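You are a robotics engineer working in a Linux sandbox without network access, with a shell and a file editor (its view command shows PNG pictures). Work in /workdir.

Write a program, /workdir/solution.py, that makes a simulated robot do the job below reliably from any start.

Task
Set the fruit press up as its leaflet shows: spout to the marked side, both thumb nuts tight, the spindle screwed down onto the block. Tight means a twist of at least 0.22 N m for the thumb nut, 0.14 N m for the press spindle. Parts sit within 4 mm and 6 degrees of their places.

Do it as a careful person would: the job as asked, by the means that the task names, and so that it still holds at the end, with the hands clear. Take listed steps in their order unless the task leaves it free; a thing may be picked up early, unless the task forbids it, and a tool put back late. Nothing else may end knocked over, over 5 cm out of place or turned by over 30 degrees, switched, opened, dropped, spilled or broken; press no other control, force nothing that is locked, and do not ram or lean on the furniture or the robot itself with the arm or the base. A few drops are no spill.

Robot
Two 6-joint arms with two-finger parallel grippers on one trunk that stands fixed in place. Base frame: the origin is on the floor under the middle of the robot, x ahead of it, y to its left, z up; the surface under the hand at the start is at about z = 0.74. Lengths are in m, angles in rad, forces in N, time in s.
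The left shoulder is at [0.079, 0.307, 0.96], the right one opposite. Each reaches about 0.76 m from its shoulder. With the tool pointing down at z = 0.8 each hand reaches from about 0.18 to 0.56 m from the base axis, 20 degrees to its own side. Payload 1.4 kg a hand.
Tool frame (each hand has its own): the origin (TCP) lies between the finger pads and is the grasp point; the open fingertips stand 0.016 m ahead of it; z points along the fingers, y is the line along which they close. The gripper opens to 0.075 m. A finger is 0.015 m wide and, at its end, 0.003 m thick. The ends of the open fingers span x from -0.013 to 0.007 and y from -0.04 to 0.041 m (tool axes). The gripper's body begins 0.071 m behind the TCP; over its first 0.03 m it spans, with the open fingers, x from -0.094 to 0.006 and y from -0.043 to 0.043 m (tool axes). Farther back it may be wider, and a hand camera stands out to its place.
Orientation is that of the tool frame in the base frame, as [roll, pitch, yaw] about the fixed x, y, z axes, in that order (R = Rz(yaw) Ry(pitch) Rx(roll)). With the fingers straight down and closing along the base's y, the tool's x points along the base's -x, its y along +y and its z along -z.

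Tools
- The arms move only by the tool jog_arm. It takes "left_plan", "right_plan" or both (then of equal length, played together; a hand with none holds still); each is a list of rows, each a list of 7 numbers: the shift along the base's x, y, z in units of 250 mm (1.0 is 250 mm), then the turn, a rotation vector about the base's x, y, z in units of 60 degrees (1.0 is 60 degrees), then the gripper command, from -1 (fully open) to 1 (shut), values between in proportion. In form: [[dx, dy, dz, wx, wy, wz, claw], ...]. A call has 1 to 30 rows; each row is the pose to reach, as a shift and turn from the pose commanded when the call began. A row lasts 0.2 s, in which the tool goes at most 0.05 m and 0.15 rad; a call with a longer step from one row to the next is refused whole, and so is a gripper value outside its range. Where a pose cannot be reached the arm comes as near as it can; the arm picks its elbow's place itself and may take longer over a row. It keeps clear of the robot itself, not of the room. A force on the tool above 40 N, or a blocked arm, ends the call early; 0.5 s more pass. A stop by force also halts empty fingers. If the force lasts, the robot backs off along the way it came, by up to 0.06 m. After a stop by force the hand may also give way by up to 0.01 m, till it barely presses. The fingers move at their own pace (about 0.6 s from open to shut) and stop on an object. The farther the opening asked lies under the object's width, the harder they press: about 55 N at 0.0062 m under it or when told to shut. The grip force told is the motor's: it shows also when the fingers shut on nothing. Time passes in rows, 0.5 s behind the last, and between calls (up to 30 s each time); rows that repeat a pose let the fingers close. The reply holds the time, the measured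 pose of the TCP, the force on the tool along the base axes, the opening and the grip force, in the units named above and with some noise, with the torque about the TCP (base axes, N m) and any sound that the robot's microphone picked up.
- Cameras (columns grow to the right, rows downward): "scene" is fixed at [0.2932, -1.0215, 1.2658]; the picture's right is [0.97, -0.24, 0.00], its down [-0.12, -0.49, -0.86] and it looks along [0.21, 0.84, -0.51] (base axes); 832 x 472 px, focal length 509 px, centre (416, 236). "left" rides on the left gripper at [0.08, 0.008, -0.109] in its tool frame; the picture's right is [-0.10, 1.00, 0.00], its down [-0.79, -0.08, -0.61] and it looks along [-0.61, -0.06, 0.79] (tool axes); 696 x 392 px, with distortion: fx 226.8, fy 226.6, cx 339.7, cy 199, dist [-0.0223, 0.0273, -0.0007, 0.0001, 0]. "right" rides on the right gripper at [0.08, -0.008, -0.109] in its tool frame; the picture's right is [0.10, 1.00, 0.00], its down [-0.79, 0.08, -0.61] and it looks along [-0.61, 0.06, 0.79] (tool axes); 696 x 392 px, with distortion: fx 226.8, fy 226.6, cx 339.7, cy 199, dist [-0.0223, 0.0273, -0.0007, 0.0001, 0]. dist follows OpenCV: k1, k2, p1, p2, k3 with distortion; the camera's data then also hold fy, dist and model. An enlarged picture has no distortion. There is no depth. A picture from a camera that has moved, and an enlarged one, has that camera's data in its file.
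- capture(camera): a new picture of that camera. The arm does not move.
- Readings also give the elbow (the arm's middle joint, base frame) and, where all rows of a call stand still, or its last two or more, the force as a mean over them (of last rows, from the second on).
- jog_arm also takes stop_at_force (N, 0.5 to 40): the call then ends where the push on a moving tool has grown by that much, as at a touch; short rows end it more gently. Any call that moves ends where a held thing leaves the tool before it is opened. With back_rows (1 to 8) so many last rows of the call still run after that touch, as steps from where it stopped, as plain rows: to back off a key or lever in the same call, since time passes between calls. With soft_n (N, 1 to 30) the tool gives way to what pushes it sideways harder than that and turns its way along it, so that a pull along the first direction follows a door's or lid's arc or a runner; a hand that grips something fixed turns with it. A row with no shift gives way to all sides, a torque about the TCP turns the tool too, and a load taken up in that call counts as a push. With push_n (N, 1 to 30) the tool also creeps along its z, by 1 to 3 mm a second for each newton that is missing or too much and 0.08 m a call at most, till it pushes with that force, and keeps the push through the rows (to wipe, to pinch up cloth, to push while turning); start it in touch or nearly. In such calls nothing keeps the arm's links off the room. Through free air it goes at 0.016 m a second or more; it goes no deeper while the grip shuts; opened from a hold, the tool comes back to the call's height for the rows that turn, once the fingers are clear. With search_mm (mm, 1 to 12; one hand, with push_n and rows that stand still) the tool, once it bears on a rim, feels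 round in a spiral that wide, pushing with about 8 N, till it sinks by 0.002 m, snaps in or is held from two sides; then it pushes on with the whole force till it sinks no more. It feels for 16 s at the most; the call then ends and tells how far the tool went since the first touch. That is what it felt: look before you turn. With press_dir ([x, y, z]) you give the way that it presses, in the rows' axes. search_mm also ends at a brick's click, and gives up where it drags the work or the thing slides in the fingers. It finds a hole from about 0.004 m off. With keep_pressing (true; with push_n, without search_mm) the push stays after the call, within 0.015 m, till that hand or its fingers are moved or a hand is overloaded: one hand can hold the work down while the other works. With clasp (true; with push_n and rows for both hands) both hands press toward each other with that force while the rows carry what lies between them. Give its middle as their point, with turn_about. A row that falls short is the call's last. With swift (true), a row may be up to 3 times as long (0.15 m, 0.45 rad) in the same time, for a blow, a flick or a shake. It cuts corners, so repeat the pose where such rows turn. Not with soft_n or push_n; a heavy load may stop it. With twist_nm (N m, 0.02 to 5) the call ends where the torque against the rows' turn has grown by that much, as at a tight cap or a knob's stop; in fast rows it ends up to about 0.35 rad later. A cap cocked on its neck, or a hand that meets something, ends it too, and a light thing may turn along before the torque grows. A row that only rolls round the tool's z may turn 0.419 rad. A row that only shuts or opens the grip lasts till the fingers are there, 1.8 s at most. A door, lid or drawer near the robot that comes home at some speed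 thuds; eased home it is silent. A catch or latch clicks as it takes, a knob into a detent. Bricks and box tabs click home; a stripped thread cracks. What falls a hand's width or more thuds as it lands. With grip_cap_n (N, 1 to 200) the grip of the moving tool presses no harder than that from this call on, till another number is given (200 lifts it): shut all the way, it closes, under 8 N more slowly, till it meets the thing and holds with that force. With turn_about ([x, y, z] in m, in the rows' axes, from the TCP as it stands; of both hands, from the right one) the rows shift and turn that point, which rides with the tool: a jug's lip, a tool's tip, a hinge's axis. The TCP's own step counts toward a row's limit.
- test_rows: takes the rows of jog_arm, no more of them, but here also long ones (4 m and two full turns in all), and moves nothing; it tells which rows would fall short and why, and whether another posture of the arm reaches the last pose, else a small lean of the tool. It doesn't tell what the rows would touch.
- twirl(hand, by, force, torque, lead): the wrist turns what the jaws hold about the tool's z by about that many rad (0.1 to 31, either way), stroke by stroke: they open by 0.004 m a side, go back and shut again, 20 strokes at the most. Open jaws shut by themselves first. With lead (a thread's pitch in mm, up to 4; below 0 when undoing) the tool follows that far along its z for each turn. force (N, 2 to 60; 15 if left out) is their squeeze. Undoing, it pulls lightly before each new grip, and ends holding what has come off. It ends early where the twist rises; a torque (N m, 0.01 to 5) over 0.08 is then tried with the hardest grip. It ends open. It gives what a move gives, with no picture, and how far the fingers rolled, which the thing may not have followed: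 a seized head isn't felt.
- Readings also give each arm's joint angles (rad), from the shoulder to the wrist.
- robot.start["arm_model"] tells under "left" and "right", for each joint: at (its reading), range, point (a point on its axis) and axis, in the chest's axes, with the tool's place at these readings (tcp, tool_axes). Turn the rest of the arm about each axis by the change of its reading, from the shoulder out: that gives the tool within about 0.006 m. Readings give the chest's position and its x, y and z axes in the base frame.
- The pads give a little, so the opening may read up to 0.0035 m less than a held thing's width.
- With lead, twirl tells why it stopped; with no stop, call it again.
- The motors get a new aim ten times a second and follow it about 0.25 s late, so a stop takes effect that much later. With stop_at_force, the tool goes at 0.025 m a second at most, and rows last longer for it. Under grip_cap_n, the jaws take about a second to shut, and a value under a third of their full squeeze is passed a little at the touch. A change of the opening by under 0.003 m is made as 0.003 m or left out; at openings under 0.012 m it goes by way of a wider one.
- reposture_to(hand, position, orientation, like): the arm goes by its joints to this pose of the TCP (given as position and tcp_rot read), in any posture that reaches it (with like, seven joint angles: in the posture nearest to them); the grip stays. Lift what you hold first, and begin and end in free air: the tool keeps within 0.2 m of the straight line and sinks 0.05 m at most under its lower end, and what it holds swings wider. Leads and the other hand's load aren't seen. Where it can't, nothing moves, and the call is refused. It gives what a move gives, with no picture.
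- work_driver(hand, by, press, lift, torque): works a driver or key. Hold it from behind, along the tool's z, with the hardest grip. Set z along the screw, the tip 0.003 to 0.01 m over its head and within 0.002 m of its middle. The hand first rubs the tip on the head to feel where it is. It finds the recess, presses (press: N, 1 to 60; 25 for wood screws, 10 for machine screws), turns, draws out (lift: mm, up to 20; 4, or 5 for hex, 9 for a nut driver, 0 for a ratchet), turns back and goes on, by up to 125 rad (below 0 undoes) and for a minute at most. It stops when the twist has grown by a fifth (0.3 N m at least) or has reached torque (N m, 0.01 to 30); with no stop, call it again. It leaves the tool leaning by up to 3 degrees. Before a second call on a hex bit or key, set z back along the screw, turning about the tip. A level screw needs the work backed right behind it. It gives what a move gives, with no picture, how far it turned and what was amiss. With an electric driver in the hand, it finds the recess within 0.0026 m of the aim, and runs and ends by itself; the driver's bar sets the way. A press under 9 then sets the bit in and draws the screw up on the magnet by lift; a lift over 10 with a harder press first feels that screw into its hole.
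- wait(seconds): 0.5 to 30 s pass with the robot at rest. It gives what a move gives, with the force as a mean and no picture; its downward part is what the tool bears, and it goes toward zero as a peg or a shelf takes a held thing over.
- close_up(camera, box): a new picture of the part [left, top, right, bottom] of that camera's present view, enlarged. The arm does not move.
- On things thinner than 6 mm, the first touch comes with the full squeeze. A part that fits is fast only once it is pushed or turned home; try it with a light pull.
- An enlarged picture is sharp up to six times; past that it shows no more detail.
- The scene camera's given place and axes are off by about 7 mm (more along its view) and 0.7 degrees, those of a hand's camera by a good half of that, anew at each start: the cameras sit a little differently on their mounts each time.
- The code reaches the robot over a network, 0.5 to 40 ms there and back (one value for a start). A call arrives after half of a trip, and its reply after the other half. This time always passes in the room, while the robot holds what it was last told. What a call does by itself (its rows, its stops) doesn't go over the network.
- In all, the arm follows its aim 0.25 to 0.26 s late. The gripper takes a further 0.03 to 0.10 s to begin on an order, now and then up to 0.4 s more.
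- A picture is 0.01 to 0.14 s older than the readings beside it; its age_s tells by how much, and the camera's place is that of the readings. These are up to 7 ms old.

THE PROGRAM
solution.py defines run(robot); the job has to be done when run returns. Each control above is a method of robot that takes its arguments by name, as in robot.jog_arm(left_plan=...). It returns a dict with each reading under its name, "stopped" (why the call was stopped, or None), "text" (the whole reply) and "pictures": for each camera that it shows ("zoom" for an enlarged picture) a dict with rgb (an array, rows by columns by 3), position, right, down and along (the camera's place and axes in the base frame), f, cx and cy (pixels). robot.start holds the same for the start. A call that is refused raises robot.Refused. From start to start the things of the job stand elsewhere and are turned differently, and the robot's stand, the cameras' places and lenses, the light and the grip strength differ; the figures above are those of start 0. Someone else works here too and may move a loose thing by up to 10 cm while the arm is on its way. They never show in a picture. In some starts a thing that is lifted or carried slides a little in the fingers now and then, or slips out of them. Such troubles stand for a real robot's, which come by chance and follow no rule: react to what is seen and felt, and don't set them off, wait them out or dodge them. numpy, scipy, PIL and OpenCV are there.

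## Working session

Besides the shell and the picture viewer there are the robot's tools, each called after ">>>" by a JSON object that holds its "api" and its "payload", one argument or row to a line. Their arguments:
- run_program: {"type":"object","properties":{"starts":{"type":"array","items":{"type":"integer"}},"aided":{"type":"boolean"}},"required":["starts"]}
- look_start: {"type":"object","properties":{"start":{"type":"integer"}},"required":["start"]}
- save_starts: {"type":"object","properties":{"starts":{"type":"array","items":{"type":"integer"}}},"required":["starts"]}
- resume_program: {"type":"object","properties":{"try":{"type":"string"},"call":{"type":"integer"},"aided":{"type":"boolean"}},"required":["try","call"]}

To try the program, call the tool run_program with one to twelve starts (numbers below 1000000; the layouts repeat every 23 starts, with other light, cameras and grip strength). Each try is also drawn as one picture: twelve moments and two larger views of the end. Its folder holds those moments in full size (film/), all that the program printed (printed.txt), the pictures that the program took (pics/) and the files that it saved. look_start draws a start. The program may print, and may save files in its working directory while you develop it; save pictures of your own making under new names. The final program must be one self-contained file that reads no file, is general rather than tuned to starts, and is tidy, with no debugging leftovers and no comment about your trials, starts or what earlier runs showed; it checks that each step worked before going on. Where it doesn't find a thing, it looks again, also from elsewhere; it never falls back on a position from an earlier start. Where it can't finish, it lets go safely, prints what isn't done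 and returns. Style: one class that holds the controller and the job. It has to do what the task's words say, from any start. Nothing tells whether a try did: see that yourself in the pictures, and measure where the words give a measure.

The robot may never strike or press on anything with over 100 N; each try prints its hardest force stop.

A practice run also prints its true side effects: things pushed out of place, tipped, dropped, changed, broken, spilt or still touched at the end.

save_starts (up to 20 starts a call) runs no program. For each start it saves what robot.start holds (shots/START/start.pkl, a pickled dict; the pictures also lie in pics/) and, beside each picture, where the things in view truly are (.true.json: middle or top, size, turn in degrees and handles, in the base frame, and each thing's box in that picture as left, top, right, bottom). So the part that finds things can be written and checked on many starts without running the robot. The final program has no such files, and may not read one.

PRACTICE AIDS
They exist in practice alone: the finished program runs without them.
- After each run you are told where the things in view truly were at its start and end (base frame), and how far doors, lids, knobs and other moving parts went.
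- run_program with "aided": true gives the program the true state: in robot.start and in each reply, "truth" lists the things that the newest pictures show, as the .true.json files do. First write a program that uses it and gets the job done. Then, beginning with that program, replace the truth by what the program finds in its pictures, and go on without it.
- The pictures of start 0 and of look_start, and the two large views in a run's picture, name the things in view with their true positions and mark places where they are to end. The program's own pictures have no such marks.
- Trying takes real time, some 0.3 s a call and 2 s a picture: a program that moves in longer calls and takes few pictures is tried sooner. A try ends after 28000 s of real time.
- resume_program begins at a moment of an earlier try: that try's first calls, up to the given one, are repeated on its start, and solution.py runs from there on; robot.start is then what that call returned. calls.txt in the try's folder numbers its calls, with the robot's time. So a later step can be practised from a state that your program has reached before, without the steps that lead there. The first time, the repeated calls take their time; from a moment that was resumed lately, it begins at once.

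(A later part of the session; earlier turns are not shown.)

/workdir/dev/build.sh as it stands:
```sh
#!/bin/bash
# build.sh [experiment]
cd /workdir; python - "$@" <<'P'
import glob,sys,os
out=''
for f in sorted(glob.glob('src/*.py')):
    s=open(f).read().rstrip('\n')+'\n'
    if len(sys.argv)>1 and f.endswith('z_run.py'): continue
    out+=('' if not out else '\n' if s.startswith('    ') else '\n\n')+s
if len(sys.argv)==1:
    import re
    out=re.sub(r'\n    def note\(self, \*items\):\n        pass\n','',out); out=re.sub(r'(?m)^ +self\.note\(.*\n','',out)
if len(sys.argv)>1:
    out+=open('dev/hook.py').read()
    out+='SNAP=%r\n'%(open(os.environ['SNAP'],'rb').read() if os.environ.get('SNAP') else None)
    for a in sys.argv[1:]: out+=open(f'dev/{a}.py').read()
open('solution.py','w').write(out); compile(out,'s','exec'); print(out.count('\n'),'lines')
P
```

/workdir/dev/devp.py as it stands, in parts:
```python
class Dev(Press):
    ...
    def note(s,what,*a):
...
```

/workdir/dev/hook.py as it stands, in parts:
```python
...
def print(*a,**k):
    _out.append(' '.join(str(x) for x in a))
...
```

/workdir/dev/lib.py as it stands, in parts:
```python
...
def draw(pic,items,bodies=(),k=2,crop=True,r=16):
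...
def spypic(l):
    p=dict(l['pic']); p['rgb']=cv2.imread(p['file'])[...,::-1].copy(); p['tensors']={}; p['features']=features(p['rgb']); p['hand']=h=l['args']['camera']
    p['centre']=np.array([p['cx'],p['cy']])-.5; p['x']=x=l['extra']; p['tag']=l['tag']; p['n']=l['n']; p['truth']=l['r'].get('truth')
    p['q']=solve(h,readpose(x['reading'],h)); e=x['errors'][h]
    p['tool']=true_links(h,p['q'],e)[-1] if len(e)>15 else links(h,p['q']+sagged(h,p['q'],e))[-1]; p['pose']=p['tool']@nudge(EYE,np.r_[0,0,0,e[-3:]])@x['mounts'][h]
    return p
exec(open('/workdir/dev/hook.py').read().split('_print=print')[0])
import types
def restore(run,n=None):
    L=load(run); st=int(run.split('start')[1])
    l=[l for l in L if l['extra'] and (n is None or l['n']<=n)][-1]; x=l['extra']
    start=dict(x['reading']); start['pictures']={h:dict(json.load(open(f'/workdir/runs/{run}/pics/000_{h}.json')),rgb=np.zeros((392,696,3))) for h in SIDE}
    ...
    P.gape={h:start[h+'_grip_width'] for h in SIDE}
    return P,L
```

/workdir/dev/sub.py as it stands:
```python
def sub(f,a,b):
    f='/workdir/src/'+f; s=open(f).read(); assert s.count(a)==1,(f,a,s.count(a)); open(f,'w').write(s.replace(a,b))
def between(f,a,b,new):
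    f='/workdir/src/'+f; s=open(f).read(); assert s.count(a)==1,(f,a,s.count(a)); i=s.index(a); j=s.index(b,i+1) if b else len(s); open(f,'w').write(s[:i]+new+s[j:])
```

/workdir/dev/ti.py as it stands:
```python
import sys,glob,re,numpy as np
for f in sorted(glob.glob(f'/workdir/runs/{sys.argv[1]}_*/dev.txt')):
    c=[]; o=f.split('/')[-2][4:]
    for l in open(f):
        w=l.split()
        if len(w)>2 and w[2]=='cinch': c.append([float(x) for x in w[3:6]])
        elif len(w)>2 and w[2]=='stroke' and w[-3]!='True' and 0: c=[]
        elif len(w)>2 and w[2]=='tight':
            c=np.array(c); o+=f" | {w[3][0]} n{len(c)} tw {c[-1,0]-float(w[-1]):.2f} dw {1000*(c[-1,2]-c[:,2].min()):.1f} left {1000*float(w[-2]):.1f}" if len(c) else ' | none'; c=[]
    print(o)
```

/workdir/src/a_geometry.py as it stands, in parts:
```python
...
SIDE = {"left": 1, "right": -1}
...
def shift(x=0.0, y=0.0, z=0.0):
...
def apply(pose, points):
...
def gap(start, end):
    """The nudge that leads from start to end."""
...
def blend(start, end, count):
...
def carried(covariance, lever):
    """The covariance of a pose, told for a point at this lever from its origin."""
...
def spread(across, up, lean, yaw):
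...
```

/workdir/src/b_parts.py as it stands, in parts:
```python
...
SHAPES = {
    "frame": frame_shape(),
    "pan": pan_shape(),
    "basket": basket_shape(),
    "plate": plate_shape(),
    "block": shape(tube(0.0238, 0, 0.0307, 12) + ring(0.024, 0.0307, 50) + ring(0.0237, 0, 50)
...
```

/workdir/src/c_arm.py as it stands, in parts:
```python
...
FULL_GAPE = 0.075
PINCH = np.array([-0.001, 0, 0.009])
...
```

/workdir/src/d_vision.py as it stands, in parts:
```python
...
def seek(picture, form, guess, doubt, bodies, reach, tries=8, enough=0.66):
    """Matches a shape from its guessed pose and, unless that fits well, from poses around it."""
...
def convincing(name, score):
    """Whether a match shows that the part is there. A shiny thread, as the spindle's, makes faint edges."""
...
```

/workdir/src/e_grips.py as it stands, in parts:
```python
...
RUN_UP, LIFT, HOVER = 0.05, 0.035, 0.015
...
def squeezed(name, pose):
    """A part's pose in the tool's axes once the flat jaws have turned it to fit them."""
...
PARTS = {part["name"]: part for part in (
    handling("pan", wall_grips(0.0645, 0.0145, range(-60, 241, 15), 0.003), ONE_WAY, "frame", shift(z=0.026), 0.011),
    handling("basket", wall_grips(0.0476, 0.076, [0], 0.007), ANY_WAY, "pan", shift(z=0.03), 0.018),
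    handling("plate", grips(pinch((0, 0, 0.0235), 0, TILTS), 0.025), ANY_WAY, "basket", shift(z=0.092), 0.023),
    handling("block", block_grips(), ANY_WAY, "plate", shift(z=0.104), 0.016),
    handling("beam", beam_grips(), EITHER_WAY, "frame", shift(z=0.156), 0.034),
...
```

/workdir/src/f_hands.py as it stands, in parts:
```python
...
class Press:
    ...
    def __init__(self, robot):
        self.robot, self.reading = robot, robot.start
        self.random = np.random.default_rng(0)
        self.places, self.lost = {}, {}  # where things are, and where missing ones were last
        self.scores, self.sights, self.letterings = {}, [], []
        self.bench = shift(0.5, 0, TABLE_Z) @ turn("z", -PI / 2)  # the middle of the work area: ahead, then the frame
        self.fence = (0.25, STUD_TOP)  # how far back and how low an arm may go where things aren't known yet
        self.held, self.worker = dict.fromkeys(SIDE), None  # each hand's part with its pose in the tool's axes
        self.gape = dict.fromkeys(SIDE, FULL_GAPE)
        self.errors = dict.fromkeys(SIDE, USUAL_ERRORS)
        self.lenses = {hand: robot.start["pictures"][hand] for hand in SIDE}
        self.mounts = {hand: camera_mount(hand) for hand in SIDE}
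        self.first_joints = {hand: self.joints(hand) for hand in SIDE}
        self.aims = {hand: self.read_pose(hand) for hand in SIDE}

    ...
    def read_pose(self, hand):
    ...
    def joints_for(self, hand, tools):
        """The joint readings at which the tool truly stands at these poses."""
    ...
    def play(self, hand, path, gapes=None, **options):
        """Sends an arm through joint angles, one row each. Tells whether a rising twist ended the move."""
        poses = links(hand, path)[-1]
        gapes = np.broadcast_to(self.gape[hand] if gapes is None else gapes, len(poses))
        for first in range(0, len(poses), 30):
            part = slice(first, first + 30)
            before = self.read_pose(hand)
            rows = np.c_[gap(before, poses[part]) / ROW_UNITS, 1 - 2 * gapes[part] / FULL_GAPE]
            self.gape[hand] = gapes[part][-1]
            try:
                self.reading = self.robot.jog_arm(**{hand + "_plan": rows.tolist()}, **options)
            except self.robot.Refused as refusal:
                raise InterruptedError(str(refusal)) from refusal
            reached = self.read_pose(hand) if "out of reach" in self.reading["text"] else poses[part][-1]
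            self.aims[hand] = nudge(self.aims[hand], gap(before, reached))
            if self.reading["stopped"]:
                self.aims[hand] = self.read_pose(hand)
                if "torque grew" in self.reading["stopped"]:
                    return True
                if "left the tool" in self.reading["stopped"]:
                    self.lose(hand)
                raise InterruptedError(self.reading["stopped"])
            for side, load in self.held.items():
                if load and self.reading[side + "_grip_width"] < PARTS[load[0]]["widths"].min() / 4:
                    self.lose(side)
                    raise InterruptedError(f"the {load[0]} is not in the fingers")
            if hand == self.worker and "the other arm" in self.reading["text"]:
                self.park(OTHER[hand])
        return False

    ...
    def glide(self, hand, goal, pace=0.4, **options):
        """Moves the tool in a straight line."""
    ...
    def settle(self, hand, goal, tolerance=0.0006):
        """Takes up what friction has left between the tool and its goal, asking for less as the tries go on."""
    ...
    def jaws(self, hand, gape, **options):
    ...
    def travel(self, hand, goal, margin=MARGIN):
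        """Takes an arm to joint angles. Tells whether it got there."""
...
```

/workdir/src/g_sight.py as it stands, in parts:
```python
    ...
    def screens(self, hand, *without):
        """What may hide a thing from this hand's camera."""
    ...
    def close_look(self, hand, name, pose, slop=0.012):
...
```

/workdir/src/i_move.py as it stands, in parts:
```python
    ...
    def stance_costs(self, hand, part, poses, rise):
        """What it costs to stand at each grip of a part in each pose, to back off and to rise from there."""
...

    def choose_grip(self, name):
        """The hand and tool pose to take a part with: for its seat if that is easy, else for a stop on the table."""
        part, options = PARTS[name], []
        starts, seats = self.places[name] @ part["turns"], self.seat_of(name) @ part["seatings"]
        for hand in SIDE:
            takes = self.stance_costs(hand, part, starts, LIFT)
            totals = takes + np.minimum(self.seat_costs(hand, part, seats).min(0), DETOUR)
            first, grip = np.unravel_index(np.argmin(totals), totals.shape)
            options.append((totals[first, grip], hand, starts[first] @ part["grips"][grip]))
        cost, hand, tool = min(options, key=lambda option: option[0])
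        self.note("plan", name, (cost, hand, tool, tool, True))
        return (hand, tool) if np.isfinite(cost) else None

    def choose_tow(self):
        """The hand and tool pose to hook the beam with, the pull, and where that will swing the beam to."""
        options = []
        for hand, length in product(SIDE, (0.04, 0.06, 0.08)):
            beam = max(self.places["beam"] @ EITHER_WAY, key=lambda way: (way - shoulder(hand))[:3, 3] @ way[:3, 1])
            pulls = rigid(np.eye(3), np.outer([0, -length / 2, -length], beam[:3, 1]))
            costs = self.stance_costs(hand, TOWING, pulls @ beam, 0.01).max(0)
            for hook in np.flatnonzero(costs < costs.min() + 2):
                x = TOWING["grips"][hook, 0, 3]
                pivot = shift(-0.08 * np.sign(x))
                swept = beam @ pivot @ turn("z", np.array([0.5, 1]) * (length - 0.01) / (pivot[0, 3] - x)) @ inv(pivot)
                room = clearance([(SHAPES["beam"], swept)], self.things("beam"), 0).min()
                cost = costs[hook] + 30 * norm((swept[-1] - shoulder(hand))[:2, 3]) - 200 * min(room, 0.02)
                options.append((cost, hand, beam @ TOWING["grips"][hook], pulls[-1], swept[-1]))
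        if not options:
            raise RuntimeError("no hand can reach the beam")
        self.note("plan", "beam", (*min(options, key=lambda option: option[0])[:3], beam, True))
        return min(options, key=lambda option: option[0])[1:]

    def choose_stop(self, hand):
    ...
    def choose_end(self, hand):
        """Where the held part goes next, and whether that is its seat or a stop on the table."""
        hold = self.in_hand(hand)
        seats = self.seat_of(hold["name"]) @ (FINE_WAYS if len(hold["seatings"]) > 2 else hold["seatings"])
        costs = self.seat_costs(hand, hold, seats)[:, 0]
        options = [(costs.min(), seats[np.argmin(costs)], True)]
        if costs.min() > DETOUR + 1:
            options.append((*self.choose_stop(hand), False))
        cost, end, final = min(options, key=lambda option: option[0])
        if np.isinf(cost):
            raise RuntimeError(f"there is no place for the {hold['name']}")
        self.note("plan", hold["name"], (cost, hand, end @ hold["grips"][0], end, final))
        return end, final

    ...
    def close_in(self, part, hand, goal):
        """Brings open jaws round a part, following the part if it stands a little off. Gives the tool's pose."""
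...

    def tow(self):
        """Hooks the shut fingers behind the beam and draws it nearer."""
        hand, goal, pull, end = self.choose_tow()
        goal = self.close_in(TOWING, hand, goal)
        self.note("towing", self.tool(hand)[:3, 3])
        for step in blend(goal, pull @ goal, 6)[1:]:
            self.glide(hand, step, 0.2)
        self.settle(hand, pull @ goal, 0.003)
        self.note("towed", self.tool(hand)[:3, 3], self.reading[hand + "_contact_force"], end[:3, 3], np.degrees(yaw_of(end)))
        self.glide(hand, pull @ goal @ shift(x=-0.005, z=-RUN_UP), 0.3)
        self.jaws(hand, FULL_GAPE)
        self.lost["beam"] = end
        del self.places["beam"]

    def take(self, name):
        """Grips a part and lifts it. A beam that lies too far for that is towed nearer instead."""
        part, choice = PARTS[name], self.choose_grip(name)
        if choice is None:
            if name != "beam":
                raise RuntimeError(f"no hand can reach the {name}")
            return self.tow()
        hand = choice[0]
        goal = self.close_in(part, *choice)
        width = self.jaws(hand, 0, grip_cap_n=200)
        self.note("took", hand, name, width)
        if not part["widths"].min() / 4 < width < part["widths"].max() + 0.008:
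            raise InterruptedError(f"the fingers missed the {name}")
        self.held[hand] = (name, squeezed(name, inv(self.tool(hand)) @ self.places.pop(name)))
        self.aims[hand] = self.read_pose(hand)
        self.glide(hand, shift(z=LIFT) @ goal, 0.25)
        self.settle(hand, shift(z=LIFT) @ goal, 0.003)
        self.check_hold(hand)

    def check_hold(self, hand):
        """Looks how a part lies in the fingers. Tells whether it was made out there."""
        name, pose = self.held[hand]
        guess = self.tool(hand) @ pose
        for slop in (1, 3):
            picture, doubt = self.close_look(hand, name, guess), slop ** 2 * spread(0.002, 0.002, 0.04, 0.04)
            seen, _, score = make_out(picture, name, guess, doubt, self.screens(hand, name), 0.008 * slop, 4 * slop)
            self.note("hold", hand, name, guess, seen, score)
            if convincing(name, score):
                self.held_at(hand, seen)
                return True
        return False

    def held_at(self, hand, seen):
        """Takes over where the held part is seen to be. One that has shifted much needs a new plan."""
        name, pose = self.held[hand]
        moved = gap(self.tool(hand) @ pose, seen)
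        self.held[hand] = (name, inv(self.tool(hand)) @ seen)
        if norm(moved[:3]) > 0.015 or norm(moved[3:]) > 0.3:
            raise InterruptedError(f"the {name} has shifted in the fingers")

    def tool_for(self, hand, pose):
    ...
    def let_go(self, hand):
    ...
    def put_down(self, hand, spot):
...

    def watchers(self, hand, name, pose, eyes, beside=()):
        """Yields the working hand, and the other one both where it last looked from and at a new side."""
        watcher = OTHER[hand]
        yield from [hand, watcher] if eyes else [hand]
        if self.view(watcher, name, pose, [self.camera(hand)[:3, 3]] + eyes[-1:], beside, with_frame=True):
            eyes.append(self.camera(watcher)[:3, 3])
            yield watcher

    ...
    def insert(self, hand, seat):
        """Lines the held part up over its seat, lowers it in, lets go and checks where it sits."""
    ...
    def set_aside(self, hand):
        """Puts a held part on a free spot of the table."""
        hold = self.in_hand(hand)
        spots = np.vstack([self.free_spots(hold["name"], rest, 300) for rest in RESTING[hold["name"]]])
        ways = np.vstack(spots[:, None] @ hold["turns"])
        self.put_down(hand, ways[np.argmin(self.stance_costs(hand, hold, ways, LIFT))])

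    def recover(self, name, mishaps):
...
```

```bash
cd /workdir; cat > /tmp/ed.py <<'E'
import sys; sys.path.insert(0,'/workdir/dev')
from sub import *
sub('i_move.py','''        for step in blend(goal, pull @ goal, 6)[1:]:
            self.glide(hand, step, 0.2)
        self.settle(hand, pull @ goal, 0.003)
''','''        for step in blend(goal, pull @ goal, 7)[1:]:
            self.glide(hand, step, 0.2)
''')
sub('i_move.py','''    def choose_grip(self, name):
        """The hand and tool pose to take a part with: for its seat if that is easy, else for a stop on the table."""
        part, options = PARTS[name], []
''','''    def choose_grip(self, name, spare=1.0):
        """The hand and tool pose to take a part with: for its seat if that is easy, else for a stop on the table."""
        part, options = PARTS[name], []
''')
sub('i_move.py','takes = self.stance_costs(hand, part, starts, LIFT)','takes = self.stance_costs(hand, dict(part, spare=spare), starts, LIFT)')
sub('i_move.py','''        if not options:
            raise RuntimeError("no hand can reach the beam")
        self.note("plan", "beam", (*min(options, key=lambda option: option[0])[:3], beam, True))
        return min(options, key=lambda option: option[0])[1:]
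''','''        self.note("tows", len(options), min((o[:2] for o in options), default=None))
        return min(options, key=lambda option: option[0])[1:] if options else None
''')
sub('i_move.py','''    def tow(self):
        """Hooks the shut fingers behind the beam and draws it nearer."""
        hand, goal, pull, end = self.choose_tow()
''','''    def tow(self, hand, goal, pull, end):
        """Hooks the shut fingers behind the beam and draws it nearer."""
''')
between('i_move.py','    def take(self','    def held_at(self','''    def take(self, name):
        """Grips a part and lifts it. A beam that lies too far for that is towed nearer instead."""
        part, choice = PARTS[name], self.choose_grip(name)
        towing = self.choose_tow() if name == "beam" and not choice else None
        if towing:
            return self.tow(*towing)
        choice = choice or self.choose_grip(name, spare=0.0)
        if not choice:
            raise RuntimeError(f"no hand can reach the {name}")
        hand = choice[0]
        goal = self.close_in(part, *choice)
        width = self.jaws(hand, 0, grip_cap_n=200)
        self.note("took", hand, name, width)
        if not part["widths"].min() / 4 < width < part["widths"].max() + 0.008:
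            raise InterruptedError(f"the fingers missed the {name}")
        self.pickup = goal, self.places.pop(name)
        gripped = squeezed(name, inv(self.tool(hand)) @ self.pickup[1])
        self.held[hand], self.aims[hand] = (name, gripped), self.read_pose(hand)
        self.glide(hand, shift(z=LIFT) @ goal, 0.25)
        self.settle(hand, shift(z=LIFT) @ goal, 0.003)
        seen = self.spot_load(hand)
        if seen is not None:
            self.held[hand] = (name, inv(self.tool(hand)) @ seen)
            if (apply(self.held[hand][1] @ inv(gripped), PINCH) - PINCH)[0, 2] > 0.0045:
                self.put_back(hand)
                raise InterruptedError(f"the {name} slid toward the fingertips")

    def spot_load(self, hand):
        """Where the held part is seen to be, or None. The second look allows for its having slid and drooped."""
        name, pose = self.held[hand]
        tool, bodies = self.tool(hand), self.screens(hand, name)
        for slop, slid in ((1, 0), (2.5, 0.007)):
            guess = tool @ shift(z=slid) @ pose
            doubt = carried(slop ** 2 * spread(0.002, 0.002, 0.04, 0.04), guess[:3, 3] - apply(tool, PINCH)[0])
            picture = self.close_look(hand, name, guess)
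            seen, _, score = seek(picture, SHAPES[name], guess, doubt, bodies, 0.008 * slop, int(4 * slop ** 2))
            self.note("hold", hand, name, guess, seen, score)
            if convincing(name, score):
                return seen
        return None

    def check_hold(self, hand):
        """Looks how a part lies in the fingers. Tells whether it was made out there."""
        seen = self.spot_load(hand)
        if seen is not None:
            self.held_at(hand, seen)
        return seen is not None

''')
sub('i_move.py','''    def watchers(self''','''    def put_back(self, hand):
        """Lets a part go where it was taken, however it hangs in the fingers by now."""
        name, (tool, place) = self.held[hand][0], self.pickup
        if not self.travel(hand, self.joints_for(hand, shift(z=LIFT) @ tool)):
            raise InterruptedError(f"no way to put the {name} back")
        self.glide(hand, shift(z=0.003) @ tool, 0.15)
        self.let_go(hand)
        self.places[name] = place

    def watchers(self''')
sub('i_move.py','raise RuntimeError(f"there is no place for','raise InterruptedError(f"there is no place for')
sub('i_move.py','''        """Puts a held part on a free spot of the table."""''','''        """Puts a held part on a free spot of the table, or else back."""''')
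sub('i_move.py','''        self.put_down(hand, ways[np.argmin(self.stance_costs(hand, hold, ways, LIFT))])
''','''        costs = self.stance_costs(hand, hold, ways, LIFT)
        self.put_down(hand, ways[np.argmin(costs)]) if np.isfinite(costs.min()) else self.put_back(hand)
''')
sub('f_hands.py','''        self.gape = dict.fromkeys(SIDE, FULL_GAPE)
''','''        self.pickup = None  # the poses of the tool and of the part when that was taken
        self.gape = dict.fromkeys(SIDE, FULL_GAPE)
''')
E
python /tmp/ed.py; cat > dev/t18.py <<'E'
from lib import *
import re
def test(run,n,show=False):
    P,L=restore(run,n); l=[l for l in L if l['n']==n][0]; pic=spypic(l); h=pic['hand']; name,g0,p0,s0=l['fit']
    P.close_look=lambda *a,**k: pic; sc=[]; P.note=lambda w,h,nm,g,p,s: sc.append(round(s,2)); t=time.time()
    seen=P.spot_load(h); T=P.tool(h); g=T@P.held[h][1]; pin=apply(T,PINCH)[0]
    f=lambda p: (np.round((apply(p@inv(g),pin)[0]-pin)@T[:3,:3]*1000).tolist(),round(np.degrees(norm(gap(g,p)[3:]))))
    print(run,n,name,'old',round(s0,2),f(p0),'new',sc,f(seen) if seen is not None else None,round(time.time()-t,1),flush=True)
    if show and seen is not None: cv2.imwrite('/tmp/a.png',draw(pic,[(SHAPES[name],seen)],P.screens(h,name),k=1))
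for a in sys.argv[1:]:
    r,n=a.split(':'); test(r,int(n),True)
E
cd dev; OMP_NUM_THREADS=1 python t18.py 030_start74:356 024_start50:753 023_start31:287 030_start80:127 030_start80:126
```

```text
030_start74 356 plate old 0.62 ([-1.0, 1.0, 6.0], 0) new [np.float64(0.62)] ([-1.0, 1.0, 6.0], 0) 0.1
024_start50 753 nut 2 old 0.76 ([2.0, 1.0, 6.0], 5) new [np.float64(0.76)] ([2.0, 1.0, 6.0], 5) 0.0
023_start31 287 basket old 0.75 ([5.0, 1.0, -4.0], 1) new [np.float64(0.77)] ([2.0, 1.0, -2.0], 4) 0.1
030_start80 127 pan old 0.63 ([34.0, 46.0, -52.0], 72) new [np.float64(0.34), np.float64(0.78)] ([11.0, -2.0, 11.0], 9) 0.2
030_start80 126 pan old 0.35 ([-2.0, 0.0, -2.0], 3) new [np.float64(0.33), np.float64(0.78)] ([11.0, -2.0, 11.0], 9) 0.2
```

View /tmp/a.png

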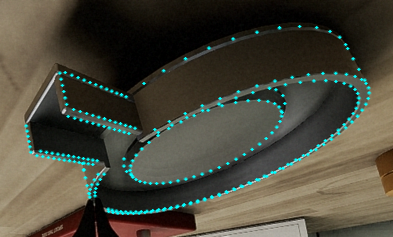

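```bash
cd /workdir; cat > /tmp/ed.py <<'E'
import sys; sys.path.insert(0,'/workdir/dev')
from sub import *
sub('f_hands.py','''        for first in range(0, len(poses), 30):
            part = slice(first, first + 30)
''','''        for first in range(0, len(poses), 29):
            part = slice(first, first + 29)
''')
sub('f_hands.py','''            self.gape[hand] = gapes[part][-1]
''','''            if norm(rows[0, :3]) > 0.19 or norm(rows[0, 3:6]) > 0.135:
                rows = np.vstack([np.r_[rows[0, :6] / 2, rows[0, 6]], rows])
            self.gape[hand] = gapes[part][-1]
''')
E
python /tmp/ed.py; grep -n "30\b" src/f_hands.py; dev/build.sh devp e10; awk 'length>120' src/*.py | grep -v self.note; cp -r src /tmp/src_bak9
```

```text
109:        fine = np.vstack([np.linspace(a, b, 30) for a, b in zip(corners, corners[1:])])
2022 lines
```

>>> {"api": "run_program", "payload": {
  "starts": [80,81,74,63,69,70,84,58,86,93,96,104],
  "aided": true
}}

```text
start 80: the program ran to its end; ended at 1529 s after 1090 calls; force stops 0; side effects: none; picture: runs/037_start80/film.png
truly, at the start (base frame, m): juice pan middle [0.382, 0.234, 0.751], turned -95.0 degrees; slatted press basket middle [0.541, -0.252, 0.782], turned -94.0 degrees; pressing plate middle [0.392, 0.401, 0.754], turned -109.0 degrees; packing block middle [0.586, 0.307, 0.756], turned -178.0 degrees; cross beam middle [0.337, -0.287, 0.751], turned 107.0 degrees; thumb nut middle [0.427, -0.337, 0.793], turned -88.0 degrees; thumb nut middle [0.428, -0.387, 0.793], turned -88.0 degrees; press spindle middle [0.537, -0.377, 0.748], turned 107.0 degrees; press frame middle [0.495, 0.0, 0.833], turned -90.0 degrees; spindle rest middle [0.429, -0.392, 0.761], turned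 -88.0 degrees
truly, at the end (base frame, m): juice pan middle [0.479, 0.0, 0.777], turned -89.0 degrees; slatted press basket middle [0.496, 0.0, 0.812], turned -40.0 degrees; pressing plate middle [0.496, 0.0, 0.846], turned 142.0 degrees; packing block middle [0.495, 0.001, 0.86], turned 166.0 degrees; cross beam middle [0.495, -0.001, 0.907], turned -90.0 degrees; thumb nut middle [0.495, 0.088, 0.929], turned 108.0 degrees; thumb nut middle [0.495, -0.088, 0.929], turned 3.0 degrees; press spindle middle [0.495, -0.001, 0.925], turned 81.0 degrees; spindle rest middle [0.429, -0.392, 0.761], turned -88.0 degrees
Trying again: the pan is not where it was
Trying again: the nut 1 slid toward the fingertips
Trying again: the nut 2 slid toward the fingertips
The press is set up.
real 2177 sim 1529.3 calls 1090 in calls 2006

start 81: the program ran to its end; ended at 1567 s after 1070 calls; force stops 0; side effects: none; picture: runs/037_start81/film.png
truly, at the start (base frame, m): juice pan middle [0.493, -0.011, 0.751], turned 94.0 degrees; slatted press basket middle [0.319, -0.383, 0.782], turned -12.0 degrees; pressing plate middle [0.334, 0.12, 0.754], turned 88.0 degrees; packing block middle [0.311, -0.024, 0.756], turned 129.0 degrees; cross beam middle [0.632, -0.149, 0.751], turned 97.0 degrees; thumb nut middle [0.483, -0.47, 0.793], turned -107.0 degrees; thumb nut middle [0.468, -0.518, 0.793], turned -107.0 degrees; press spindle middle [0.555, -0.73, 0.748], turned -166.0 degrees; press frame middle [0.495, -0.25, 0.833], turned -90.0 degrees; spindle rest middle [0.467, -0.523, 0.761], turned -107.0 degrees
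truly, at the end (base frame, m): juice pan middle [0.478, -0.251, 0.777], turned -90.0 degrees; slatted press basket middle [0.494, -0.251, 0.812], turned 119.0 degrees; pressing plate middle [0.495, -0.25, 0.846], turned 31.0 degrees; packing block middle [0.494, -0.25, 0.86], turned 85.0 degrees; cross beam middle [0.495, -0.25, 0.907], turned -90.0 degrees; thumb nut middle [0.495, -0.338, 0.929], turned 31.0 degrees; thumb nut middle [0.495, -0.162, 0.929], turned 82.0 degrees; press spindle middle [0.495, -0.25, 0.925], turned 53.0 degrees; clay seedling pot middle [0.05, 0.605, 0.964], turned 0.0 degrees; press frame middle [0.495, -0.25, 0.833], turned -90.0 degrees; spindle rest middle [0.467, -0.523, 0.761], turned -107.0 degrees; clay seedling pot middle [-0.1, 0.605, 0.964], turned 0.0 degrees
Trying again: the spindle is not where it was put
The press is set up.
real 2241 sim 1566.9 calls 1070 in calls 2056

start 74: the program ran to its end; ended at 1611 s after 1092 calls; force stops 0; side effects: none; picture: runs/037_start74/film.png
truly, at the start (base frame, m): juice pan middle [0.222, 0.685, 0.751], turned 42.0 degrees; slatted press basket middle [0.743, 0.173, 0.782], turned -141.0 degrees; pressing plate middle [0.053, 0.5, 0.754], turned 89.0 degrees; packing block middle [0.152, 0.592, 0.756], turned 120.0 degrees; cross beam middle [0.603, 0.385, 0.751], turned 147.0 degrees; thumb nut middle [0.486, 0.077, 0.793], turned -70.0 degrees; thumb nut middle [0.503, 0.03, 0.793], turned -70.0 degrees; press spindle middle [0.533, 0.195, 0.748], turned -118.0 degrees; spindle rest middle [0.504, 0.025, 0.761], turned -70.0 degrees; press frame middle [0.385, 0.385, 0.833], turned -45.0 degrees
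truly, at the end (base frame, m): juice pan middle [0.374, 0.373, 0.777], turned -45.0 degrees; slatted press basket middle [0.386, 0.385, 0.812], turned -91.0 degrees; pressing plate middle [0.386, 0.386, 0.846], turned -77.0 degrees; packing block middle [0.385, 0.386, 0.86], turned -69.0 degrees; cross beam middle [0.384, 0.385, 0.907], turned 135.0 degrees; thumb nut middle [0.323, 0.447, 0.929], turned 99.0 degrees; thumb nut middle [0.448, 0.323, 0.929], turned 68.0 degrees; press spindle middle [0.384, 0.385, 0.925], turned 145.0 degrees; press frame middle [0.385, 0.385, 0.833], turned -45.0 degrees
Trying again: stopped in row 6 (left hand): the held thing left the tool; the commanded pose is now the measured one
The press is set up.
real 2227 sim 1611.1 calls 1092 in calls 2022

start 63: the program ran to its end; ended at 1444 s after 886 calls; force stops 0; side effects: none; picture: runs/037_start63/film.png
truly, at the start (base frame, m): juice pan middle [0.466, 0.184, 0.751], turned -69.0 degrees; slatted press basket middle [0.492, -0.249, 0.782], turned 173.0 degrees; pressing plate middle [0.359, 0.359, 0.754], turned -123.0 degrees; packing block middle [0.611, 0.34, 0.756], turned -110.0 degrees; cross beam middle [0.648, -0.385, 0.751], turned -99.0 degrees; thumb nut middle [0.424, -0.381, 0.793], turned -115.0 degrees; thumb nut middle [0.403, -0.426, 0.793], turned -115.0 degrees; press spindle middle [0.565, -0.443, 0.748], turned -33.0 degrees; spindle rest middle [0.401, -0.431, 0.761], turned -115.0 degrees; press frame middle [0.545, -0.05, 0.833], turned -90.0 degrees
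truly, at the end (base frame, m): juice pan middle [0.528, -0.049, 0.777], turned -90.0 degrees; slatted press basket middle [0.544, -0.049, 0.812], turned -179.0 degrees; pressing plate middle [0.546, -0.048, 0.846], turned -115.0 degrees; packing block middle [0.547, -0.048, 0.86], turned -149.0 degrees; cross beam middle [0.303, -0.147, 0.751], turned 104.0 degrees; thumb nut middle [0.424, -0.381, 0.793], turned -115.0 degrees; thumb nut middle [0.403, -0.426, 0.793], turned -115.0 degrees; press spindle middle [0.565, -0.443, 0.748], turned -31.0 degrees; spindle rest middle [0.401, -0.431, 0.761], turned -115.0 degrees
Giving up: the beam didn't get to its place. Not done: beam, nut 1, nut 2, spindle.
real 2529 sim 1444.2 calls 886 in calls 1863

start 69: the program ran to its end; ended at 1565 s after 1098 calls; force stops 0; side effects: none; picture: runs/037_start69/film.png
truly, at the start (base frame, m): juice pan middle [0.585, 0.087, 0.751], turned 95.0 degrees; slatted press basket middle [0.268, -0.245, 0.782], turned 64.0 degrees; pressing plate middle [0.386, 0.117, 0.754], turned 71.0 degrees; packing block middle [0.557, 0.216, 0.756], turned -173.0 degrees; cross beam middle [0.598, -0.392, 0.751], turned 86.0 degrees; thumb nut middle [0.458, -0.339, 0.793], turned -67.0 degrees; thumb nut middle [0.478, -0.385, 0.793], turned -67.0 degrees; press spindle middle [0.401, -0.564, 0.748], turned 15.0 degrees; spindle rest middle [0.48, -0.39, 0.761], turned -67.0 degrees; press frame middle [0.495, -0.15, 0.833], turned -90.0 degrees; clay seedling pot middle [0.05, 0.705, 0.964], turned 0.0 degrees
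truly, at the end (base frame, m): juice pan middle [0.478, -0.15, 0.777], turned -89.0 degrees; slatted press basket middle [0.494, -0.149, 0.812], turned -88.0 degrees; pressing plate middle [0.495, -0.148, 0.846], turned 21.0 degrees; packing block middle [0.495, -0.148, 0.86], turned 141.0 degrees; cross beam middle [0.495, -0.15, 0.907], turned -90.0 degrees; thumb nut middle [0.495, -0.062, 0.929], turned 97.0 degrees; thumb nut middle [0.495, -0.238, 0.929], turned 25.0 degrees; press spindle middle [0.495, -0.15, 0.925], turned 82.0 degrees; spindle rest middle [0.48, -0.39, 0.761], turned -67.0 degrees; clay seedling pot middle [0.05, 0.705, 0.964], turned 0.0 degrees; press frame middle [0.495, -0.15, 0.833], turned -90.0 degrees
Trying again: stopped in row 1 (right hand): the held thing left the tool; the commanded pose is now the measured one
The press is set up.
real 2213 sim 1564.8 calls 1098 in calls 2032

start 70: the program ran to its end; ended at 1637 s after 1165 calls; force stops 0; side effects: none; picture: runs/037_start70/film.png
truly, at the start (base frame, m): juice pan middle [0.594, 0.182, 0.751], turned -115.0 degrees; slatted press basket middle [0.315, -0.275, 0.782], turned -157.0 degrees; pressing plate middle [0.391, 0.279, 0.754], turned -104.0 degrees; packing block middle [0.257, 0.062, 0.756], turned 93.0 degrees; cross beam middle [0.659, -0.235, 0.751], turned -84.0 degrees; thumb nut middle [0.331, -0.389, 0.793], turned -74.0 degrees; thumb nut middle [0.345, -0.437, 0.793], turned -74.0 degrees; press spindle middle [0.467, -0.442, 0.748], turned 36.0 degrees; press frame middle [0.495, -0.1, 0.833], turned -90.0 degrees; spindle rest middle [0.346, -0.442, 0.761], turned -74.0 degrees
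truly, at the end (base frame, m): juice pan middle [0.479, -0.099, 0.777], turned -90.0 degrees; slatted press basket middle [0.495, -0.098, 0.812], turned -63.0 degrees; pressing plate middle [0.495, -0.1, 0.846], turned 167.0 degrees; packing block middle [0.496, -0.1, 0.86], turned -4.0 degrees; cross beam middle [0.496, -0.101, 0.907], turned -90.0 degrees; thumb nut middle [0.495, -0.188, 0.929], turned -9.0 degrees; thumb nut middle [0.495, -0.012, 0.929], turned 148.0 degrees; press spindle middle [0.496, -0.101, 0.925], turned 89.0 degrees; spindle rest middle [0.346, -0.442, 0.761], turned -74.0 degrees; press frame middle [0.495, -0.1, 0.833], turned -90.0 degrees
The press is set up.
real 2291 sim 1636.7 calls 1165 in calls 2118

start 84: the program ran to its end; ended at 1630 s after 1145 calls; force stops 0; side effects: none; picture: runs/037_start84/film.png
truly, at the start (base frame, m): juice pan middle [0.502, 0.141, 0.751], turned 3.0 degrees; slatted press basket middle [0.287, -0.231, 0.782], turned -172.0 degrees; pressing plate middle [0.349, 0.236, 0.754], turned -162.0 degrees; packing block middle [0.633, 0.206, 0.756], turned 161.0 degrees; cross beam middle [0.657, -0.474, 0.751], turned -92.0 degrees; thumb nut middle [0.371, -0.401, 0.793], turned -63.0 degrees; thumb nut middle [0.394, -0.446, 0.793], turned -63.0 degrees; press spindle middle [0.519, -0.539, 0.748], turned 147.0 degrees; spindle rest middle [0.396, -0.45, 0.761], turned -63.0 degrees; press frame middle [0.495, -0.1, 0.833], turned -90.0 degrees
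truly, at the end (base frame, m): juice pan middle [0.478, -0.099, 0.777], turned -90.0 degrees; slatted press basket middle [0.495, -0.099, 0.812], turned 81.0 degrees; pressing plate middle [0.494, -0.1, 0.846], turned 137.0 degrees; packing block middle [0.494, -0.099, 0.86], turned 149.0 degrees; cross beam middle [0.495, -0.099, 0.907], turned 90.0 degrees; thumb nut middle [0.495, -0.188, 0.929], turned 0.0 degrees; thumb nut middle [0.495, -0.012, 0.929], turned 144.0 degrees; press spindle middle [0.495, -0.099, 0.925], turned 70.0 degrees; spindle rest middle [0.396, -0.45, 0.761], turned -63.0 degrees; press frame middle [0.495, -0.1, 0.833], turned -90.0 degrees
The press is set up.
real 2316 sim 1630.3 calls 1145 in calls 2143

start 58: the program ran to its end; ended at 1546 s after 1057 calls; force stops 0; side effects: none; picture: runs/037_start58/film.png
truly, at the start (base frame, m): juice pan middle [0.493, -0.011, 0.751], turned 94.0 degrees; slatted press basket middle [0.319, -0.383, 0.782], turned -12.0 degrees; pressing plate middle [0.334, 0.12, 0.754], turned 88.0 degrees; packing block middle [0.311, -0.024, 0.756], turned 129.0 degrees; cross beam middle [0.632, -0.149, 0.751], turned 97.0 degrees; thumb nut middle [0.483, -0.47, 0.793], turned -107.0 degrees; thumb nut middle [0.468, -0.518, 0.793], turned -107.0 degrees; press spindle middle [0.555, -0.73, 0.748], turned -166.0 degrees; press frame middle [0.495, -0.25, 0.833], turned -90.0 degrees; spindle rest middle [0.467, -0.523, 0.761], turned -107.0 degrees
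truly, at the end (base frame, m): juice pan middle [0.48, -0.25, 0.777], turned -90.0 degrees; slatted press basket middle [0.495, -0.25, 0.812], turned 135.0 degrees; pressing plate middle [0.495, -0.25, 0.846], turned 28.0 degrees; packing block middle [0.496, -0.25, 0.86], turned 50.0 degrees; cross beam middle [0.495, -0.251, 0.907], turned -90.0 degrees; thumb nut middle [0.495, -0.162, 0.929], turned 64.0 degrees; thumb nut middle [0.495, -0.338, 0.929], turned -16.0 degrees; press spindle middle [0.495, -0.251, 0.925], turned 59.0 degrees; press frame middle [0.495, -0.25, 0.833], turned -90.0 degrees; spindle rest middle [0.467, -0.523, 0.761], turned -107.0 degrees; clay seedling pot middle [-0.1, 0.605, 0.964], turned 0.0 degrees
Trying again: the pan is not where it was
The press is set up.
real 2170 sim 1545.7 calls 1057 in calls 1999

start 86: the program ran to its end; ended at 1537 s after 1106 calls; force stops 0; side effects: none; picture: runs/037_start86/film.png
truly, at the start (base frame, m): juice pan middle [0.466, 0.184, 0.751], turned -69.0 degrees; slatted press basket middle [0.492, -0.249, 0.782], turned 173.0 degrees; pressing plate middle [0.359, 0.359, 0.754], turned -123.0 degrees; packing block middle [0.611, 0.34, 0.756], turned -110.0 degrees; cross beam middle [0.648, -0.385, 0.751], turned -99.0 degrees; thumb nut middle [0.424, -0.381, 0.793], turned -115.0 degrees; thumb nut middle [0.403, -0.426, 0.793], turned -115.0 degrees; press spindle middle [0.565, -0.443, 0.748], turned -33.0 degrees; spindle rest middle [0.401, -0.431, 0.761], turned -115.0 degrees; press frame middle [0.545, -0.05, 0.833], turned -90.0 degrees
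truly, at the end (base frame, m): juice pan middle [0.528, -0.051, 0.777], turned -90.0 degrees; slatted press basket middle [0.544, -0.051, 0.812], turned -178.0 degrees; pressing plate middle [0.546, -0.051, 0.846], turned -111.0 degrees; packing block middle [0.545, -0.05, 0.86], turned -133.0 degrees; cross beam middle [0.546, -0.051, 0.907], turned 90.0 degrees; thumb nut middle [0.545, 0.038, 0.929], turned 86.0 degrees; thumb nut middle [0.545, -0.138, 0.929], turned 71.0 degrees; press spindle middle [0.546, -0.051, 0.925], turned 128.0 degrees; spindle rest middle [0.401, -0.431, 0.761], turned -115.0 degrees
The press is set up.
real 2177 sim 1536.5 calls 1106 in calls 2024

start 93: the program ran to its end; ended at 1633 s after 1148 calls; force stops 0; side effects: none; picture: runs/037_start93/film.png
truly, at the start (base frame, m): juice pan middle [0.594, 0.182, 0.751], turned -115.0 degrees; slatted press basket middle [0.315, -0.275, 0.782], turned -157.0 degrees; pressing plate middle [0.391, 0.279, 0.754], turned -104.0 degrees; packing block middle [0.257, 0.062, 0.756], turned 93.0 degrees; cross beam middle [0.659, -0.235, 0.751], turned -84.0 degrees; thumb nut middle [0.331, -0.389, 0.793], turned -74.0 degrees; thumb nut middle [0.345, -0.437, 0.793], turned -74.0 degrees; press spindle middle [0.467, -0.442, 0.748], turned 36.0 degrees; press frame middle [0.495, -0.1, 0.833], turned -90.0 degrees; spindle rest middle [0.346, -0.442, 0.761], turned -74.0 degrees
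truly, at the end (base frame, m): juice pan middle [0.479, -0.1, 0.777], turned -89.0 degrees; slatted press basket middle [0.495, -0.101, 0.812], turned -66.0 degrees; pressing plate middle [0.494, -0.1, 0.846], turned 168.0 degrees; packing block middle [0.495, -0.1, 0.86], turned 23.0 degrees; cross beam middle [0.496, -0.101, 0.907], turned -90.0 degrees; thumb nut middle [0.495, -0.188, 0.929], turned 2.0 degrees; thumb nut middle [0.495, -0.012, 0.929], turned 152.0 degrees; press spindle middle [0.496, -0.101, 0.925], turned 90.0 degrees; spindle rest middle [0.346, -0.442, 0.761], turned -74.0 degrees; press frame middle [0.495, -0.1, 0.833], turned -90.0 degrees
Trying again: stopped in row 8 (right hand): the held thing left the tool; the commanded pose is now the measured one
The press is set up.
real 2321 sim 1633.3 calls 1148 in calls 2124

start 96: the program ran to its end; ended at 1468 s after 1014 calls; force stops 0; side effects: none; picture: runs/037_start96/film.png
truly, at the start (base frame, m): juice pan middle [0.544, 0.128, 0.751], turned -102.0 degrees; slatted press basket middle [0.403, -0.308, 0.782], turned -73.0 degrees; pressing plate middle [0.465, 0.358, 0.754], turned 38.0 degrees; packing block middle [0.389, 0.068, 0.756], turned 151.0 degrees; cross beam middle [0.621, -0.428, 0.751], turned 65.0 degrees; thumb nut middle [0.488, -0.434, 0.793], turned -87.0 degrees; thumb nut middle [0.49, -0.484, 0.793], turned -87.0 degrees; press spindle middle [0.344, -0.46, 0.748], turned 156.0 degrees; press frame middle [0.495, -0.1, 0.833], turned -90.0 degrees; spindle rest middle [0.49, -0.489, 0.761], turned -87.0 degrees
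truly, at the end (base frame, m): juice pan middle [0.48, -0.1, 0.777], turned -89.0 degrees; slatted press basket middle [0.496, -0.098, 0.812], turned 20.0 degrees; pressing plate middle [0.495, -0.099, 0.846], turned 38.0 degrees; packing block middle [0.494, -0.1, 0.86], turned 149.0 degrees; cross beam middle [0.494, -0.1, 0.907], turned 90.0 degrees; thumb nut middle [0.495, -0.188, 0.929], turned 22.0 degrees; thumb nut middle [0.495, -0.012, 0.929], turned 104.0 degrees; press spindle middle [0.494, -0.1, 0.925], turned 85.0 degrees; spindle rest middle [0.49, -0.489, 0.761], turned -87.0 degrees; press frame middle [0.495, -0.1, 0.833], turned -90.0 degrees
The press is set up.
real 2118 sim 1467.7 calls 1014 in calls 1951

start 104: the program ran to its end; ended at 1424 s after 994 calls; force stops 0; side effects: none; picture: runs/037_start104/film.png
truly, at the start (base frame, m): juice pan middle [0.493, -0.011, 0.751], turned 94.0 degrees; slatted press basket middle [0.319, -0.383, 0.782], turned -12.0 degrees; pressing plate middle [0.334, 0.12, 0.754], turned 88.0 degrees; packing block middle [0.311, -0.024, 0.756], turned 129.0 degrees; cross beam middle [0.632, -0.149, 0.751], turned 97.0 degrees; thumb nut middle [0.483, -0.47, 0.793], turned -107.0 degrees; thumb nut middle [0.468, -0.518, 0.793], turned -107.0 degrees; press spindle middle [0.555, -0.73, 0.748], turned -166.0 degrees; press frame middle [0.495, -0.25, 0.833], turned -90.0 degrees; spindle rest middle [0.467, -0.523, 0.761], turned -107.0 degrees
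truly, at the end (base frame, m): juice pan middle [0.48, -0.25, 0.777], turned -90.0 degrees; slatted press basket middle [0.496, -0.25, 0.812], turned 134.0 degrees; pressing plate middle [0.495, -0.25, 0.846], turned 32.0 degrees; packing block middle [0.495, -0.25, 0.86], turned 17.0 degrees; cross beam middle [0.494, -0.25, 0.907], turned 90.0 degrees; thumb nut middle [0.495, -0.338, 0.929], turned -23.0 degrees; thumb nut middle [0.495, -0.162, 0.929], turned 83.0 degrees; press spindle middle [0.494, -0.25, 0.925], turned 67.0 degrees; clay seedling pot middle [0.05, 0.605, 0.964], turned 0.0 degrees; press frame middle [0.495, -0.25, 0.833], turned -90.0 degrees; spindle rest middle [0.467, -0.523, 0.761], turned -107.0 degrees
The press is set up.
real 2096 sim 1423.5 calls 994 in calls 1939
```

```bash
cd /workdir; sed -n '/INSTALL beam/,$p' runs/037_start63/dev.txt | grep -E "plan|tow|took|Giving" | cut -c1-130 | head -24; echo; for s in 81 69 70 84 58 86 93 96 104; do echo $s $(grep -c towing runs/037_start$s/dev.txt) $(grep -c "took .* beam" runs/037_start$s/dev.txt) $(grep -c leant runs/037_start$s/dev.txt); done; python dev/ti.py 037 2>&1 | tail -14 | cut -c1-200
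```

```text
[430 422s] plan beam left cost inf final tilt 30 heading -99 at [-0.06   0.     0.012]
[430 422s] tows 217 (np.float64(14.606194335611765), 'right')
[442 437s] towing [ 0.696  -0.3312  0.7589]
[448 444s] towed [ 0.6624 -0.3254  0.7671] [3.8, 0.0, 2.4] [ 0.6342 -0.3885  0.7403] -87.5673
[456 457s] plan beam right cost 5.39 final tilt 30 heading -256 at [-0.02   0.     0.012]
[466 469s] took right beam 0.0356
[472 475s] plan beam right cost 13.1 stage [ 0.332  -0.1891] tilt 29 heading -80 at 
[488 520s] plan beam right cost 4.21 final tilt 0 heading -260 at [ 0.    -0.     0.012]
[499 535s] took right beam 0.036
[502 538s] plan beam right cost 13.07 stage [ 0.3274 -0.2448] tilt 1 heading 41 at 
[510 575s] plan beam right cost 4.24 final tilt 0 heading 42 at [0.    0.    0.012]
[520 584s] took right beam 0.036
[523 587s] plan beam right cost 12.99 stage [ 0.3206 -0.1985] tilt 0 heading 84 at 
[530 623s] plan beam right cost 4.19 final tilt 0 heading 84 at [0.    0.    0.012]
[540 632s] took right beam 0.036
[543 635s] plan beam right cost 13.05 stage [ 0.321  -0.2589] tilt 0 heading 43 at 
[552 673s] plan beam right cost 4.23 final tilt 0 heading 43 at [0.    0.    0.012]
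[561 681s] took right beam 0.036
[564 684s] plan beam right cost 13.0 stage [ 0.3269 -0.3539] tilt 1 heading 40 at 
[572 718s] plan beam right cost 4.17 final tilt 0 heading 41 at [-0.     0.     0.012]
[582 727s] took right beam 0.036
[585 730s] plan beam right cost 13.02 stage [ 0.3389 -0.3247] tilt 1 heading 56 at 
[593 767s] plan beam right cost 4.18 final tilt 0 heading 56 at [0.    0.    0.012]
[603 776s] took right beam 0.036

81 1 2 0
69 0 3 0
70 1 1 0
84 1 1 0
58 1 2 0
86 1 1 0
93 1 1 0
96 0 1 0
104 0 1 0
start104 | n n11 tw 0.74 dw 0.1 left 0.5 | n n9 tw 0.60 dw 0.0 left 1.0 | s n2 tw 0.48 dw 0.0 left 1.2
start58 | n n5 tw 0.47 dw 0.1 left 0.4 | n n7 tw 0.46 dw 0.0 left 0.3 | s n3 tw 0.35 dw 0.0 left 0.7
start63
start69 | n n6 tw 0.62 dw 0.0 left 0.7 | n n10 tw 0.50 dw 0.0 left 0.2 | s n1 tw 0.36 dw 0.0 left 1.6
start70 | n n9 tw 0.43 dw 0.0 left 0.5 | n n8 tw 0.44 dw 0.0 left -0.1 | s n2 tw 0.76 dw 0.0 left -0.3
start74 | n n2 tw 0.46 dw 0.0 left -1.0 | n n4 tw 0.50 dw 0.0 left -0.6 | s n2 tw 0.69 dw 0.0 left 0.6
start80 | n n11 tw 0.63 dw 0.1 left -0.6 | n n9 tw 0.47 dw 0.0 left -0.6 | s n4 tw 0.33 dw 0.0 left 0.0
start81 | n n11 tw 0.48 dw 0.0 left 0.3 | n n7 tw 0.56 dw 0.0 left 0.4 | s n5 tw 0.33 dw 0.2 left 2.1
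start84 | n n6 tw 0.44 dw 0.2 left -0.4 | n n7 tw 0.44 dw 0.2 left -0.3 | s n2 tw 0.60 dw 0.0 left 0.3
start86 | n n4 tw 0.50 dw 0.0 left 0.6 | n n10 tw 0.45 dw 0.0 left -0.4 | s n2 tw 0.71 dw 0.0 left 0.0
start93 | n n8 tw 0.44 dw 0.0 left -0.2 | n n6 tw 0.47 dw 0.4 left 0.5 | s n2 tw 0.51 dw 0.0 left 0.6
start96 | n n9 tw 0.50 dw 0.1 left 0.3 | n n14 tw 0.56 dw 0.0 left -0.2 | s n1 tw 0.38 dw 0.0 left 0.2
```

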